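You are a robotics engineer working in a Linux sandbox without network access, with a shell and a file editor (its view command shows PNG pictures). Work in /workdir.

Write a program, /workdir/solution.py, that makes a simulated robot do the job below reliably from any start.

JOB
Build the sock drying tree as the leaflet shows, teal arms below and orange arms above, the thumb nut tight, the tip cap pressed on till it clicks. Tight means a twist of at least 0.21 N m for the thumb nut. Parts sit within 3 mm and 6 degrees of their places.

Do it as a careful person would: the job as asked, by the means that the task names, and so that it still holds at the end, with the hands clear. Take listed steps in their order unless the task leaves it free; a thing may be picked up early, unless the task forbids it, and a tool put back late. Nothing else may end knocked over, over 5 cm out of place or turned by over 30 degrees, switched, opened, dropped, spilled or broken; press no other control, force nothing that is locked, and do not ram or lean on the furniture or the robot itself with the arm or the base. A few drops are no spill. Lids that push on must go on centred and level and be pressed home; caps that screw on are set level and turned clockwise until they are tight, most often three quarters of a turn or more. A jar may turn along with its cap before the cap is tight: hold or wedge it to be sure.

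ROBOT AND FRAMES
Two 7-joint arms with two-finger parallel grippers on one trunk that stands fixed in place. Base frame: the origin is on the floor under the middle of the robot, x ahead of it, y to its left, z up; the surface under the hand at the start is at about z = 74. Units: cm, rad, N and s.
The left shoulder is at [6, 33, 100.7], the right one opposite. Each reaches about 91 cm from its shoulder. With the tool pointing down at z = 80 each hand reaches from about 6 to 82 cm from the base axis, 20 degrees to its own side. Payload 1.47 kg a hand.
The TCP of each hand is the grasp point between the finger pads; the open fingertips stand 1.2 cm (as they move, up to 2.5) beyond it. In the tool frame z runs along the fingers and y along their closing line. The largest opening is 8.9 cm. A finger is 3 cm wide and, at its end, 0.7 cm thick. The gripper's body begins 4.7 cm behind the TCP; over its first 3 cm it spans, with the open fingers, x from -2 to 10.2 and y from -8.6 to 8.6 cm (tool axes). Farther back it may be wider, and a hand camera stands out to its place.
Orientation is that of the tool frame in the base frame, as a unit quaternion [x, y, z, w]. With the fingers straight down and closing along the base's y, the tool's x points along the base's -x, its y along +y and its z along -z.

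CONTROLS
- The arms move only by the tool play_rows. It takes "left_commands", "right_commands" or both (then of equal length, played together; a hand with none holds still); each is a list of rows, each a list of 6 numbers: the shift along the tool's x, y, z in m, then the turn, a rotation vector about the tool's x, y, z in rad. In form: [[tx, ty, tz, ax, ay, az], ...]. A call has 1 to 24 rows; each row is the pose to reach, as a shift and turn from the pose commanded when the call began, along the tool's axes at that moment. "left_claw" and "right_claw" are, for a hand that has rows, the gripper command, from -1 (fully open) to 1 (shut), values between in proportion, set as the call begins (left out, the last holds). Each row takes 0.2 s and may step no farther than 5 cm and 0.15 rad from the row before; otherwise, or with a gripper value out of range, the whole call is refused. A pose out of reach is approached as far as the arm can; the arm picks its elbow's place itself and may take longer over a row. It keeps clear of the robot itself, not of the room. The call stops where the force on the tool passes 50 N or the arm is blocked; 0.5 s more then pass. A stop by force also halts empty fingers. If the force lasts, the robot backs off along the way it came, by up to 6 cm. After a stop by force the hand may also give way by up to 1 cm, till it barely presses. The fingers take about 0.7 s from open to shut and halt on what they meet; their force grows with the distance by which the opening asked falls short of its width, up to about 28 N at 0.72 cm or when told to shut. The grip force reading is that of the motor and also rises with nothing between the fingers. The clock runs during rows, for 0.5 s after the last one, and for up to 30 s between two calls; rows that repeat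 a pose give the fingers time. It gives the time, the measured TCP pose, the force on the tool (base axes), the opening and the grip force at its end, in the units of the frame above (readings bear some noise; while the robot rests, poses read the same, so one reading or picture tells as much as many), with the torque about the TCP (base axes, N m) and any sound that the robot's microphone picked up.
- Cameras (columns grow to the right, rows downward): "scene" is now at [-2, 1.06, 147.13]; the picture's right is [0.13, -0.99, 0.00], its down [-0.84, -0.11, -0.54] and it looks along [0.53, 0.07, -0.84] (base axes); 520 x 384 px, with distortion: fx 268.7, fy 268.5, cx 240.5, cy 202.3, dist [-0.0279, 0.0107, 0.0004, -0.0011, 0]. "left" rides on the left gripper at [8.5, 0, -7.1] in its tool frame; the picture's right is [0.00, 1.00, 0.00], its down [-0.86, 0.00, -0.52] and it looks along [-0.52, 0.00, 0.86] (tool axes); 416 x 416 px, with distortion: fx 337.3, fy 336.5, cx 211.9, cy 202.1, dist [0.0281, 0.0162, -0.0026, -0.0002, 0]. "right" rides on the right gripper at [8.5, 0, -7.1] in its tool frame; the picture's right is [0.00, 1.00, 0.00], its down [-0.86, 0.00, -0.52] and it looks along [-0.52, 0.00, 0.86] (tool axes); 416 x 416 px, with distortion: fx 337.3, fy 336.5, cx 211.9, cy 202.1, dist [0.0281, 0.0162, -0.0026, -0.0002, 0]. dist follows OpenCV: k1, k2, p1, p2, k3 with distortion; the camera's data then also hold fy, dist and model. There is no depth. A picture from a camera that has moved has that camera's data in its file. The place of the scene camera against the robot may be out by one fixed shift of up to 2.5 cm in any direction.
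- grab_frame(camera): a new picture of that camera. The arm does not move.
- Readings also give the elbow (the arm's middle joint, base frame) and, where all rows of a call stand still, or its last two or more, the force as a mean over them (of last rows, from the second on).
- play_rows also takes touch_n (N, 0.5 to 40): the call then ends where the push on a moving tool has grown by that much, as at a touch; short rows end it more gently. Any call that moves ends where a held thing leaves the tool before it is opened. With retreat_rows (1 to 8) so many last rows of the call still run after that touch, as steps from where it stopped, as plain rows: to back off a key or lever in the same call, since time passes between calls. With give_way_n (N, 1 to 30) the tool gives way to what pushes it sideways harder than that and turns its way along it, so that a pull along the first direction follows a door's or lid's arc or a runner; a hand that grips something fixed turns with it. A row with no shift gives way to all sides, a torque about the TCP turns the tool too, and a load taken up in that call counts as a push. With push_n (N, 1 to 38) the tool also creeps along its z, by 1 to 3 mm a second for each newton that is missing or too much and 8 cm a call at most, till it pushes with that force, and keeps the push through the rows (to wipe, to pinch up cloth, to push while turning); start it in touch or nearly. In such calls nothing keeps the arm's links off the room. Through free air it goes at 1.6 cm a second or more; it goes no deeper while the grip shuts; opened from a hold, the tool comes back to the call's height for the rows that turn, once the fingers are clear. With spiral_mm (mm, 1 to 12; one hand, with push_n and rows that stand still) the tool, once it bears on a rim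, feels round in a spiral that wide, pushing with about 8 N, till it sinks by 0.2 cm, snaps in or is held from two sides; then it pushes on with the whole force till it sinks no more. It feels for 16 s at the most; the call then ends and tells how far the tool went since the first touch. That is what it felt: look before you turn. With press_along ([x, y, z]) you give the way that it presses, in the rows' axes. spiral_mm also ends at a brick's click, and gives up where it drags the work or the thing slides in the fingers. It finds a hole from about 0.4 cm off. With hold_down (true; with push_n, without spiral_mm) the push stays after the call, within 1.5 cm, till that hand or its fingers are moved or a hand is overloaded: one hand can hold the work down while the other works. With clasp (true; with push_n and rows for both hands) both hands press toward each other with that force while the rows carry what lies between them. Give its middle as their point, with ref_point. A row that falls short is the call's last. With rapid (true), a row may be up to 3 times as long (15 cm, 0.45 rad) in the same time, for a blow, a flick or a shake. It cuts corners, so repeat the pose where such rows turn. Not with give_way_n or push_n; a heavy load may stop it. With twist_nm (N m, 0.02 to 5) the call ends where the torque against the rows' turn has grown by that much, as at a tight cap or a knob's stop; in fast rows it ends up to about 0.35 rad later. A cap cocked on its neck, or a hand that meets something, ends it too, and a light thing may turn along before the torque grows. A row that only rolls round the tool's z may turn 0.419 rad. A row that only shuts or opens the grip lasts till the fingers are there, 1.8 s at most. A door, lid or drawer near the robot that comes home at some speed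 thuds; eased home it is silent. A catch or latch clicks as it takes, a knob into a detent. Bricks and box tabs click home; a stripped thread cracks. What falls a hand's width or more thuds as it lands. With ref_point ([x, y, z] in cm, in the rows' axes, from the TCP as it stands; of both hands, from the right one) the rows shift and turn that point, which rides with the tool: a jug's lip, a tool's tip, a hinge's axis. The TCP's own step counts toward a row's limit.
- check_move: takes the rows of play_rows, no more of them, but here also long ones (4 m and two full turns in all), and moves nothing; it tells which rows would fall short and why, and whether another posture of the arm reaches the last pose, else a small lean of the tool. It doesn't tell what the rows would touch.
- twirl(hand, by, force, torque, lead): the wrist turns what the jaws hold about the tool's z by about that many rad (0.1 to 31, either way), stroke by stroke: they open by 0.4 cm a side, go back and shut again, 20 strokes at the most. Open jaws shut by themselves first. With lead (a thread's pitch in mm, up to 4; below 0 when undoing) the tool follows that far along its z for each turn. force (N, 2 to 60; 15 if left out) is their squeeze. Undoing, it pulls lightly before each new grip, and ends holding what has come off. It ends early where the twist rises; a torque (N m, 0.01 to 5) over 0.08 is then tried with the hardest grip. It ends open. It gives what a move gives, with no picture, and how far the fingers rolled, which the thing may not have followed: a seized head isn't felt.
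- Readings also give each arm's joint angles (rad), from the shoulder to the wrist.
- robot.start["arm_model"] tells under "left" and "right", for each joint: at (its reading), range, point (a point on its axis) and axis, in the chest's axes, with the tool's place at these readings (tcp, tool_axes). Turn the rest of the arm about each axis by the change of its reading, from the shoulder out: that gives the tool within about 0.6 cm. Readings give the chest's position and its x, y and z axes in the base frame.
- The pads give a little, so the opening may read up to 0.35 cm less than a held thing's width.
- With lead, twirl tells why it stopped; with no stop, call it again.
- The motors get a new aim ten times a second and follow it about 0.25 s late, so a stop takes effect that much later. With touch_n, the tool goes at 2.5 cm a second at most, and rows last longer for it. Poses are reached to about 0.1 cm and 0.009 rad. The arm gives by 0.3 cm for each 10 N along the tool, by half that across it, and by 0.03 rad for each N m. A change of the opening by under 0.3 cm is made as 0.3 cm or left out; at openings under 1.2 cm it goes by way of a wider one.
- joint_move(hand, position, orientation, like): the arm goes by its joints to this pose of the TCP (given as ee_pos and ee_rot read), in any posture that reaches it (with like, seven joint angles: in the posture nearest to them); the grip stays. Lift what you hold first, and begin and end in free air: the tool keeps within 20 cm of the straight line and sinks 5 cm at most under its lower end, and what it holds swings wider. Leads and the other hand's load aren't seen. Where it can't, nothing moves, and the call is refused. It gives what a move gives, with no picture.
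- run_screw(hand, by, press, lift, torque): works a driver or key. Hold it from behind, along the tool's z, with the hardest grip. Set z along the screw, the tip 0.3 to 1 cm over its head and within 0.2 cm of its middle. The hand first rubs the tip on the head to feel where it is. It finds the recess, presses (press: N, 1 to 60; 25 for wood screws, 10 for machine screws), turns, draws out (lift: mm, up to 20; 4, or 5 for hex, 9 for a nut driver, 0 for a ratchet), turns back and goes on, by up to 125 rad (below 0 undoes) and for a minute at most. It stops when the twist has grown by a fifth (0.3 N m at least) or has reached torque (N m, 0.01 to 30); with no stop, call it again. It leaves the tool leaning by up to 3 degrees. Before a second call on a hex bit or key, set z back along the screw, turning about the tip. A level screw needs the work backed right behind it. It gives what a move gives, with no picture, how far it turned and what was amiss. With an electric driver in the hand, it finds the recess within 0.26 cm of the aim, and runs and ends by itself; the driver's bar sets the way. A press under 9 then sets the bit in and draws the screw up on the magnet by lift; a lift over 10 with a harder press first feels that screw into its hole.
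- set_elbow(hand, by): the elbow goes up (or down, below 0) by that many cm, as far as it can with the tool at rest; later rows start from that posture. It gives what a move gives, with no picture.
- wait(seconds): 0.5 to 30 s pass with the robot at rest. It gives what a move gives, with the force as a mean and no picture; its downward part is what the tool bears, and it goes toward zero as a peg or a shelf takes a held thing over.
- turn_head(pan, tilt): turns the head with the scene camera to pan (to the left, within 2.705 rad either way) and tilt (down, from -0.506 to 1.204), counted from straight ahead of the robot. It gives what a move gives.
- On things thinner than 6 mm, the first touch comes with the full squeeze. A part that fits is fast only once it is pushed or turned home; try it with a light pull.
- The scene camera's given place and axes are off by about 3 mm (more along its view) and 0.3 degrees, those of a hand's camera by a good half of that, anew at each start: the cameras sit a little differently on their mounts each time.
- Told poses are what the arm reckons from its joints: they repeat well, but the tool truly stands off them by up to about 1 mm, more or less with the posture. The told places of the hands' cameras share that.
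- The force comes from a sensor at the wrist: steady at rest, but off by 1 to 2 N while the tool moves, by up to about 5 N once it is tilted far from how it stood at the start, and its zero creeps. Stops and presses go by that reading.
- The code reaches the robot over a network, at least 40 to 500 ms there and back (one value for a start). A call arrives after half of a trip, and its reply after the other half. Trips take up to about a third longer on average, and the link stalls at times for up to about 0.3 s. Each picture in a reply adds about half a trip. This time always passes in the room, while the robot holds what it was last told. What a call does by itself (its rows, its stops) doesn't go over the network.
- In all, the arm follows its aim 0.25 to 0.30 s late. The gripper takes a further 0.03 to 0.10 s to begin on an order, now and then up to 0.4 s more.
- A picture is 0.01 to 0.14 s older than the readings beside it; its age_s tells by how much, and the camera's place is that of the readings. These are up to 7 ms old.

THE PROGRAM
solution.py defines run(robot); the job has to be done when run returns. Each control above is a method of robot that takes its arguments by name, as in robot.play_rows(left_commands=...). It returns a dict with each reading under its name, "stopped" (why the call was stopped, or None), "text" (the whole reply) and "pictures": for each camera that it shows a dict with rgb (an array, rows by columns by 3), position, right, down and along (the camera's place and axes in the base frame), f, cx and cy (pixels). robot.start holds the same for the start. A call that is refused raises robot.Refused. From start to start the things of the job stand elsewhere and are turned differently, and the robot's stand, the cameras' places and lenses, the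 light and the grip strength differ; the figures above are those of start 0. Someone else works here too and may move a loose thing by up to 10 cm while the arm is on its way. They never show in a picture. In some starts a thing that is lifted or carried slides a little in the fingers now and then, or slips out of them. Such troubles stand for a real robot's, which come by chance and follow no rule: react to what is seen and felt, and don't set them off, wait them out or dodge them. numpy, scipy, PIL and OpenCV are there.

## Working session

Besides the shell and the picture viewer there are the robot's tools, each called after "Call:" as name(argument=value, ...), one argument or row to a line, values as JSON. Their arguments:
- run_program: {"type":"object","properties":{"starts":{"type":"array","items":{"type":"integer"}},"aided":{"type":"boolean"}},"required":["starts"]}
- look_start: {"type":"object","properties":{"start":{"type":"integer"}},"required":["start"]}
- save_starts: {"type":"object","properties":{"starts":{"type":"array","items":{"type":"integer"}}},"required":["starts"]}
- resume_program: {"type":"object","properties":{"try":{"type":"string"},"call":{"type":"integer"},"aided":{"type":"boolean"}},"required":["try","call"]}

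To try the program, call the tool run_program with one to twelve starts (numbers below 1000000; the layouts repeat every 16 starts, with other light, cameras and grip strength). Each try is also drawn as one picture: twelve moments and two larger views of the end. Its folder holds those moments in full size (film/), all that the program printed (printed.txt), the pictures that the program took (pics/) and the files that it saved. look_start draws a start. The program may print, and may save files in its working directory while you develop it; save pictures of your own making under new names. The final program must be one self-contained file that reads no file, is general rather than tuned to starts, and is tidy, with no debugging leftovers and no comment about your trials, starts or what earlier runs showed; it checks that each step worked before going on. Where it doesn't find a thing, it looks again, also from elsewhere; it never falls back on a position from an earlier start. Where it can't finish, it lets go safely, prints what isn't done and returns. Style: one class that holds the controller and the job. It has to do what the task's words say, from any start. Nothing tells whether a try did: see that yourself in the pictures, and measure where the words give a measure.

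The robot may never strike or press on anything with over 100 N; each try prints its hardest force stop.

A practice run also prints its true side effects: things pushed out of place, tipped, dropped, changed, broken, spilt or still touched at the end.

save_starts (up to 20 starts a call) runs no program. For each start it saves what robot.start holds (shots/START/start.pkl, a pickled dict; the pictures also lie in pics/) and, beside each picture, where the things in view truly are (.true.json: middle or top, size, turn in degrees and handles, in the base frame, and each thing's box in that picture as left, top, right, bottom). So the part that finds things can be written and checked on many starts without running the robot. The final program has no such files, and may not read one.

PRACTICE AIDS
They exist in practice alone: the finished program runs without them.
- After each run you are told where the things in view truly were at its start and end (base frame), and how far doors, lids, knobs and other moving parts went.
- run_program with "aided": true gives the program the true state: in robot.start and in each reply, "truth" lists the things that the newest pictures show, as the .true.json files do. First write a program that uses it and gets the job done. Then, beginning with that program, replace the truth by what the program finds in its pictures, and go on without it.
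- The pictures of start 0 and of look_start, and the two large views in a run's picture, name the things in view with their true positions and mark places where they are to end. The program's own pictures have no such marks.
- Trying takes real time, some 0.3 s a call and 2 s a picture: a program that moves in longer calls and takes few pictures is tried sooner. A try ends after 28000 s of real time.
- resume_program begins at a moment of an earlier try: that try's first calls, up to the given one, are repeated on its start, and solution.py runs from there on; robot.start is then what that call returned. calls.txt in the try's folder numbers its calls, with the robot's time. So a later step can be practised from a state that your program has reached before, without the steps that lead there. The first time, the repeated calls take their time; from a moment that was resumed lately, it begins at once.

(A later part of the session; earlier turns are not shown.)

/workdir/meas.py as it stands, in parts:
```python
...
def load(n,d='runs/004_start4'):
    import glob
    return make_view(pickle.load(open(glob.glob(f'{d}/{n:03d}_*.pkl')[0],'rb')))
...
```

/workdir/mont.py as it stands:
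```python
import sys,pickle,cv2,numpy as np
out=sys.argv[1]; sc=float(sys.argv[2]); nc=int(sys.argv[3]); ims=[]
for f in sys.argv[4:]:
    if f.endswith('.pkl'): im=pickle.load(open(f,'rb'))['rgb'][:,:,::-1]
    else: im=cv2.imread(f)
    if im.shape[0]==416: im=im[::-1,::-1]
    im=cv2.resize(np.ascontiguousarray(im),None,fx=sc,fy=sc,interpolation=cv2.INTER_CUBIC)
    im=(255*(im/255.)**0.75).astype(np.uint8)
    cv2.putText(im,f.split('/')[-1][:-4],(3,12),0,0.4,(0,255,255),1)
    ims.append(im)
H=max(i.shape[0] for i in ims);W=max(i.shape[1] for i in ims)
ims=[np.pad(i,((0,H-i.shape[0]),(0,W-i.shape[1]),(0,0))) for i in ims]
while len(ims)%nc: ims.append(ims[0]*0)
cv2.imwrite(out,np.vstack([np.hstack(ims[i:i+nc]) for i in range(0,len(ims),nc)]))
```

```bash
cd /workdir && python3 -c "
import pickle,json,numpy as np
s=pickle.load(open('shots/4/start.pkl','rb'))
print(s.keys())
print(json.dumps(s['arm_model'])[:2600])
print({k:v for k,v in s['pictures']['scene'].items() if k!='rgb'})
for i in range(16):
    s=pickle.load(open(f'shots/{i}/start.pkl','rb')); print(i,s['left_ee_pos'],s['right_ee_pos'],s['head pan, tilt'] if 'head pan, tilt' in s else '', s['chest position'])
"; python3 - <<'E'
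import cv2,numpy as np
ims=[cv2.imread(f'/workdir/shots/{i}/pics/000_scene.png')[50:290,60:460] for i in range(16)]
cv2.imwrite('/workdir/v/a.png',np.vstack([np.hstack(ims[i:i+4]) for i in range(0,16,4)]))
E
```

```text
dict_keys(['stopped', 'text', 't', 'left_ee_pos', 'left_ee_rot', 'left_contact_force', 'left_wrist_torque', 'left_finger_gap', 'left_finger_force', 'left_joint angles', 'left_elbow', 'right_ee_pos', 'right_ee_rot', 'right_contact_force', 'right_wrist_torque', 'right_finger_gap', 'right_finger_force', 'right_joint angles', 'right_elbow', 'chest position', 'chest axes', 'head pan, tilt', 'pictures', 'arm_model'])
{"left": {"at": [0.67684, -0.32917, -0.26965, 2.15269, -0.08919, 1.30778, -2.69723], "range": [[-3.05433, 3.05433], [-2.02458, 2.05949], [-3.05433, 3.05433], [-0.05236, 3.15905], [-3.05433, 3.05433], [-1.65806, 3.10669], [-3.05433, 3.05433]], "point": [[6.0, 33.0, 0.0], [6.0, 33.0, 0.0], [-1.39, 38.93, 27.73], [3.22, 37.02, 29.36], [35.2, 22.58, 27.92], [35.2, 22.58, 27.92], [42.06, 19.31, 18.22]], "axis": [[0.0, 0.0, -1.0], [0.6263, 0.7796, 0.0], [0.2521, -0.2025, -0.9463], [0.4071, 0.9093, -0.0862], [-0.872, 0.415, 0.2597], [0.4297, 0.903, -0.0001], [-0.0003, 0.0002, 1.0]], "slides": [false, false, false, false, false, false, false], "tcp": [42.07, 19.3, 3.24], "tool_axes": [[-1.0, -0.0003, -0.0003], [-0.0003, 1.0, -0.0002], [0.0003, -0.0002, -1.0]]}, "right": {"at": [1.42349, -0.47333, -0.85853, 2.13052, -0.36076, 1.34862, -2.43299], "range": [[-3.05433, 3.05433], [-2.02458, 2.05949], [-3.05433, 3.05433], [-0.05236, 3.15905], [-3.05433, 3.05433], [-1.65806, 3.10669], [-3.05433, 3.05433]], "point": [[6.0, -33.0, 0.0], [6.0, -33.0, 0.0], [4.04, -46.21, 26.08], [8.42, -43.77, 27.64], [36.84, -23.15, 27.17], [36.84, -23.15, 27.17], [42.62, -18.21,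 17.47]], "axis": [[0.0, 0.0, 1.0], [-0.9892, 0.1468, 0.0], [-0.0669, -0.4508, 0.8901], [-0.5475, 0.7624, 0.345], [0.7423, 0.6328, -0.2202], [-0.6486, 0.7611, 0.0007], [-0.0004, 0.0006, -1.0]], "slides": [false, false, false, false, false, false, false], "tcp": [42.61, -18.21, 2.49], "tool_axes": [[-1.0, 0.0029, 0.0004], [0.0029, 1.0, 0.0006], [-0.0004, 0.0006, -1.0]]}}
{'position': array([ -1.48,   0.5 , 147.62]), 'right': array([ 0.0575, -0.9983,  0.    ]), 'down': array([-0.811 , -0.0467, -0.5831]), 'along': array([ 0.5822,  0.0335, -0.8124]), 'f': 229.0, 'cx': 240.5, 'cy': 202.3, 'fy': 228.8, 'dist': array([-0.0279,  0.0107,  0.0004, -0.0011,  0.    ]), 'model': 'radial', 'age_s': 0.091}
0 [41.98, 19.36, 102.9] [37.74, -10.4, 106.5] [0.129, 1.005] [0.01, -0.01, 100.69]
1 [35.24, 17.05, 110.18] [38.63, -6.64, 110.13] [0.007, 1.152] [-0.0, 0.01, 100.72]
2 [42.63, 32.11, 106.83] [43.91, -14.84, 103.36] [0.143, 0.997] [-0.01, 0.0, 100.7]
3 [40.19, 22.93, 108.04] [44.41, -12.91, 102.0] [0.134, 0.979] [-0.01, 0.01, 100.7]
4 [42.05, 19.33, 103.95] [42.62, -18.2, 103.19] [0.058, 0.948] [0.01, 0.01, 100.71]
5 [41.77, 19.96, 103.06] [44.19, -13.86, 101.19] [0.009, 0.948] [-0.0, 0.0, 100.69]
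6 [38.63, 25.6, 109.0] [38.79, -5.33, 106.89] [-0.026, 1.061] [0.0, 0.0, 100.7]
7 [41.95, 34.48, 102.42] [38.52, -7.11, 107.4] [0.124, 0.983] [-0.01, 0.0, 100.7]
8 [47.13, 24.23, 101.22] [44.3, -13.37, 100.94] [0.164, 1.028] [0.0, -0.0, 100.68]
9 [35.03, 17.46, 110.94] [42.86, -24.16, 103.95] [0.026, 0.932] [0.0, -0.01, 100.71]
10 [39.12, 24.75, 106.52] [44.8, -11.65, 102.38] [0.058, 1.044] [-0.02, -0.0, 100.68]
11 [37.89, 26.65, 107.28] [45.19, -9.86, 103.94] [0.173, 0.937] [-0.0, -0.0, 100.7]
12 [41.14, 21.21, 105.39] [38.07, -9.18, 108.39] [0.072, 0.969] [0.01, 0.0, 100.7]
13 [38.23, 8.56, 108.07] [37.3, -32.37, 107.73] [-0.066, 1.019] [0.01, -0.01, 100.7]
14 [40.23, 22.93, 109.58] [42.93, -17.26, 104.97] [0.089, 0.958] [-0.0, -0.03, 100.69]
15 [39.06, 24.71, 108.46] [45.06, -10.69, 103.39] [-0.035, 1.016] [0.01, -0.01, 100.69]
```

View /workdir/v/a.png

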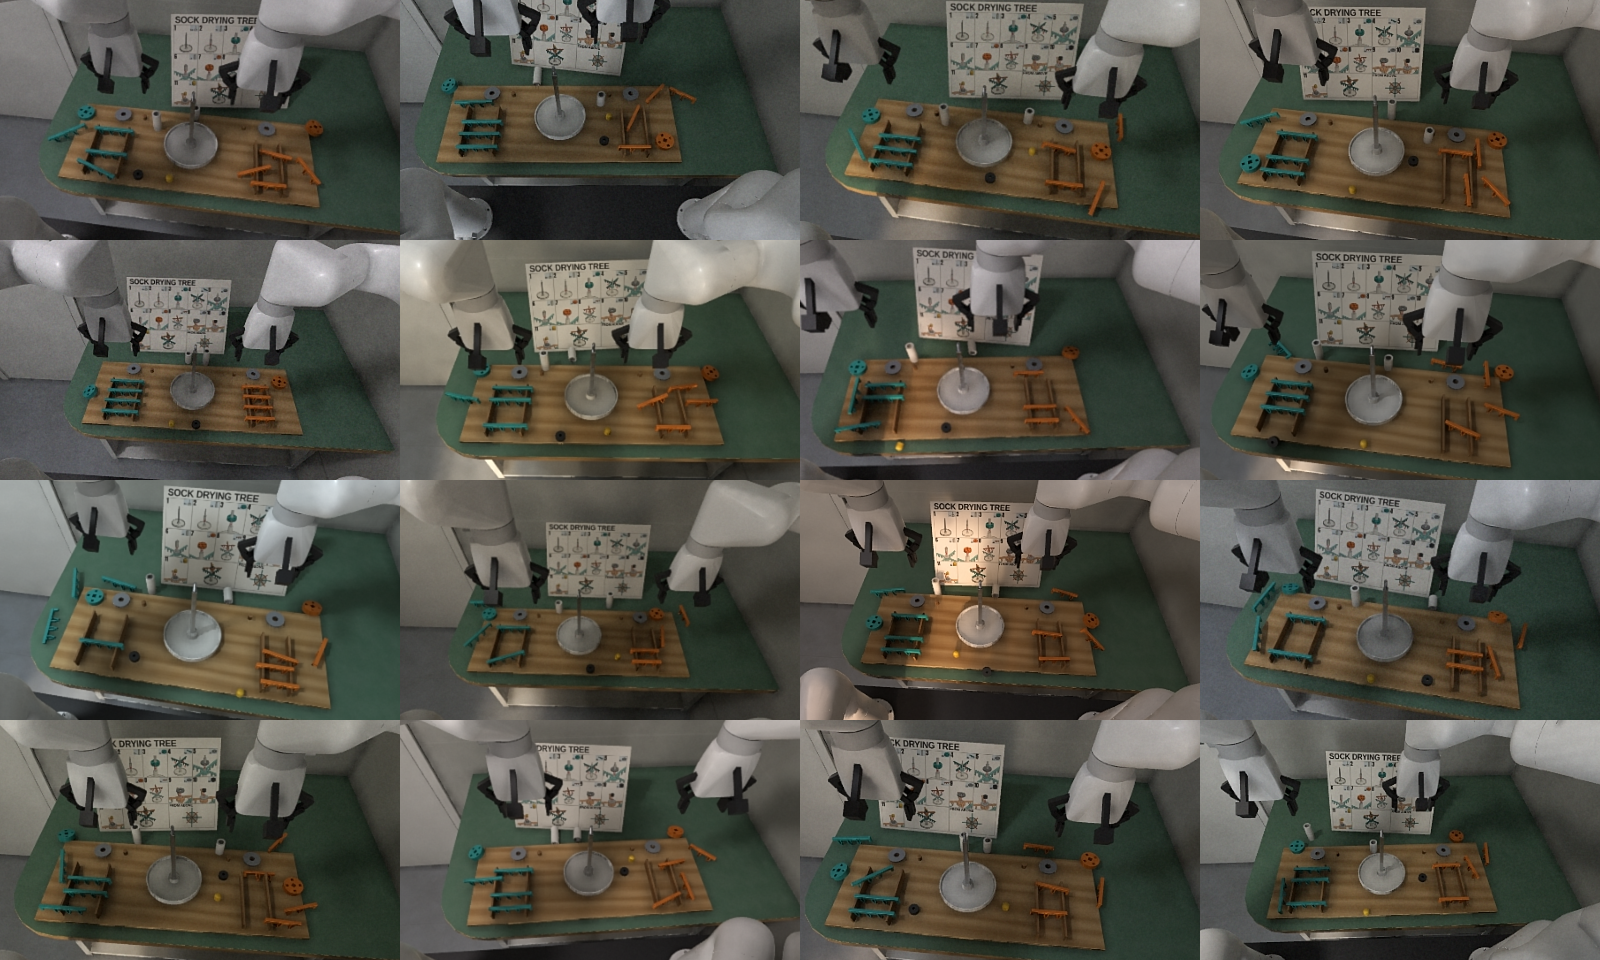

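```bash
cd /workdir && python3 mont.py v/a.png 1.25 3 runs/004_start4/008_tarm.pkl runs/004_start4/009_tarm.pkl runs/004_start4/010_tarm.pkl runs/004_start4/019_oarm.pkl runs/004_start4/020_oarm.pkl runs/004_start4/013_cap.pkl
```

```text
(no output)
```

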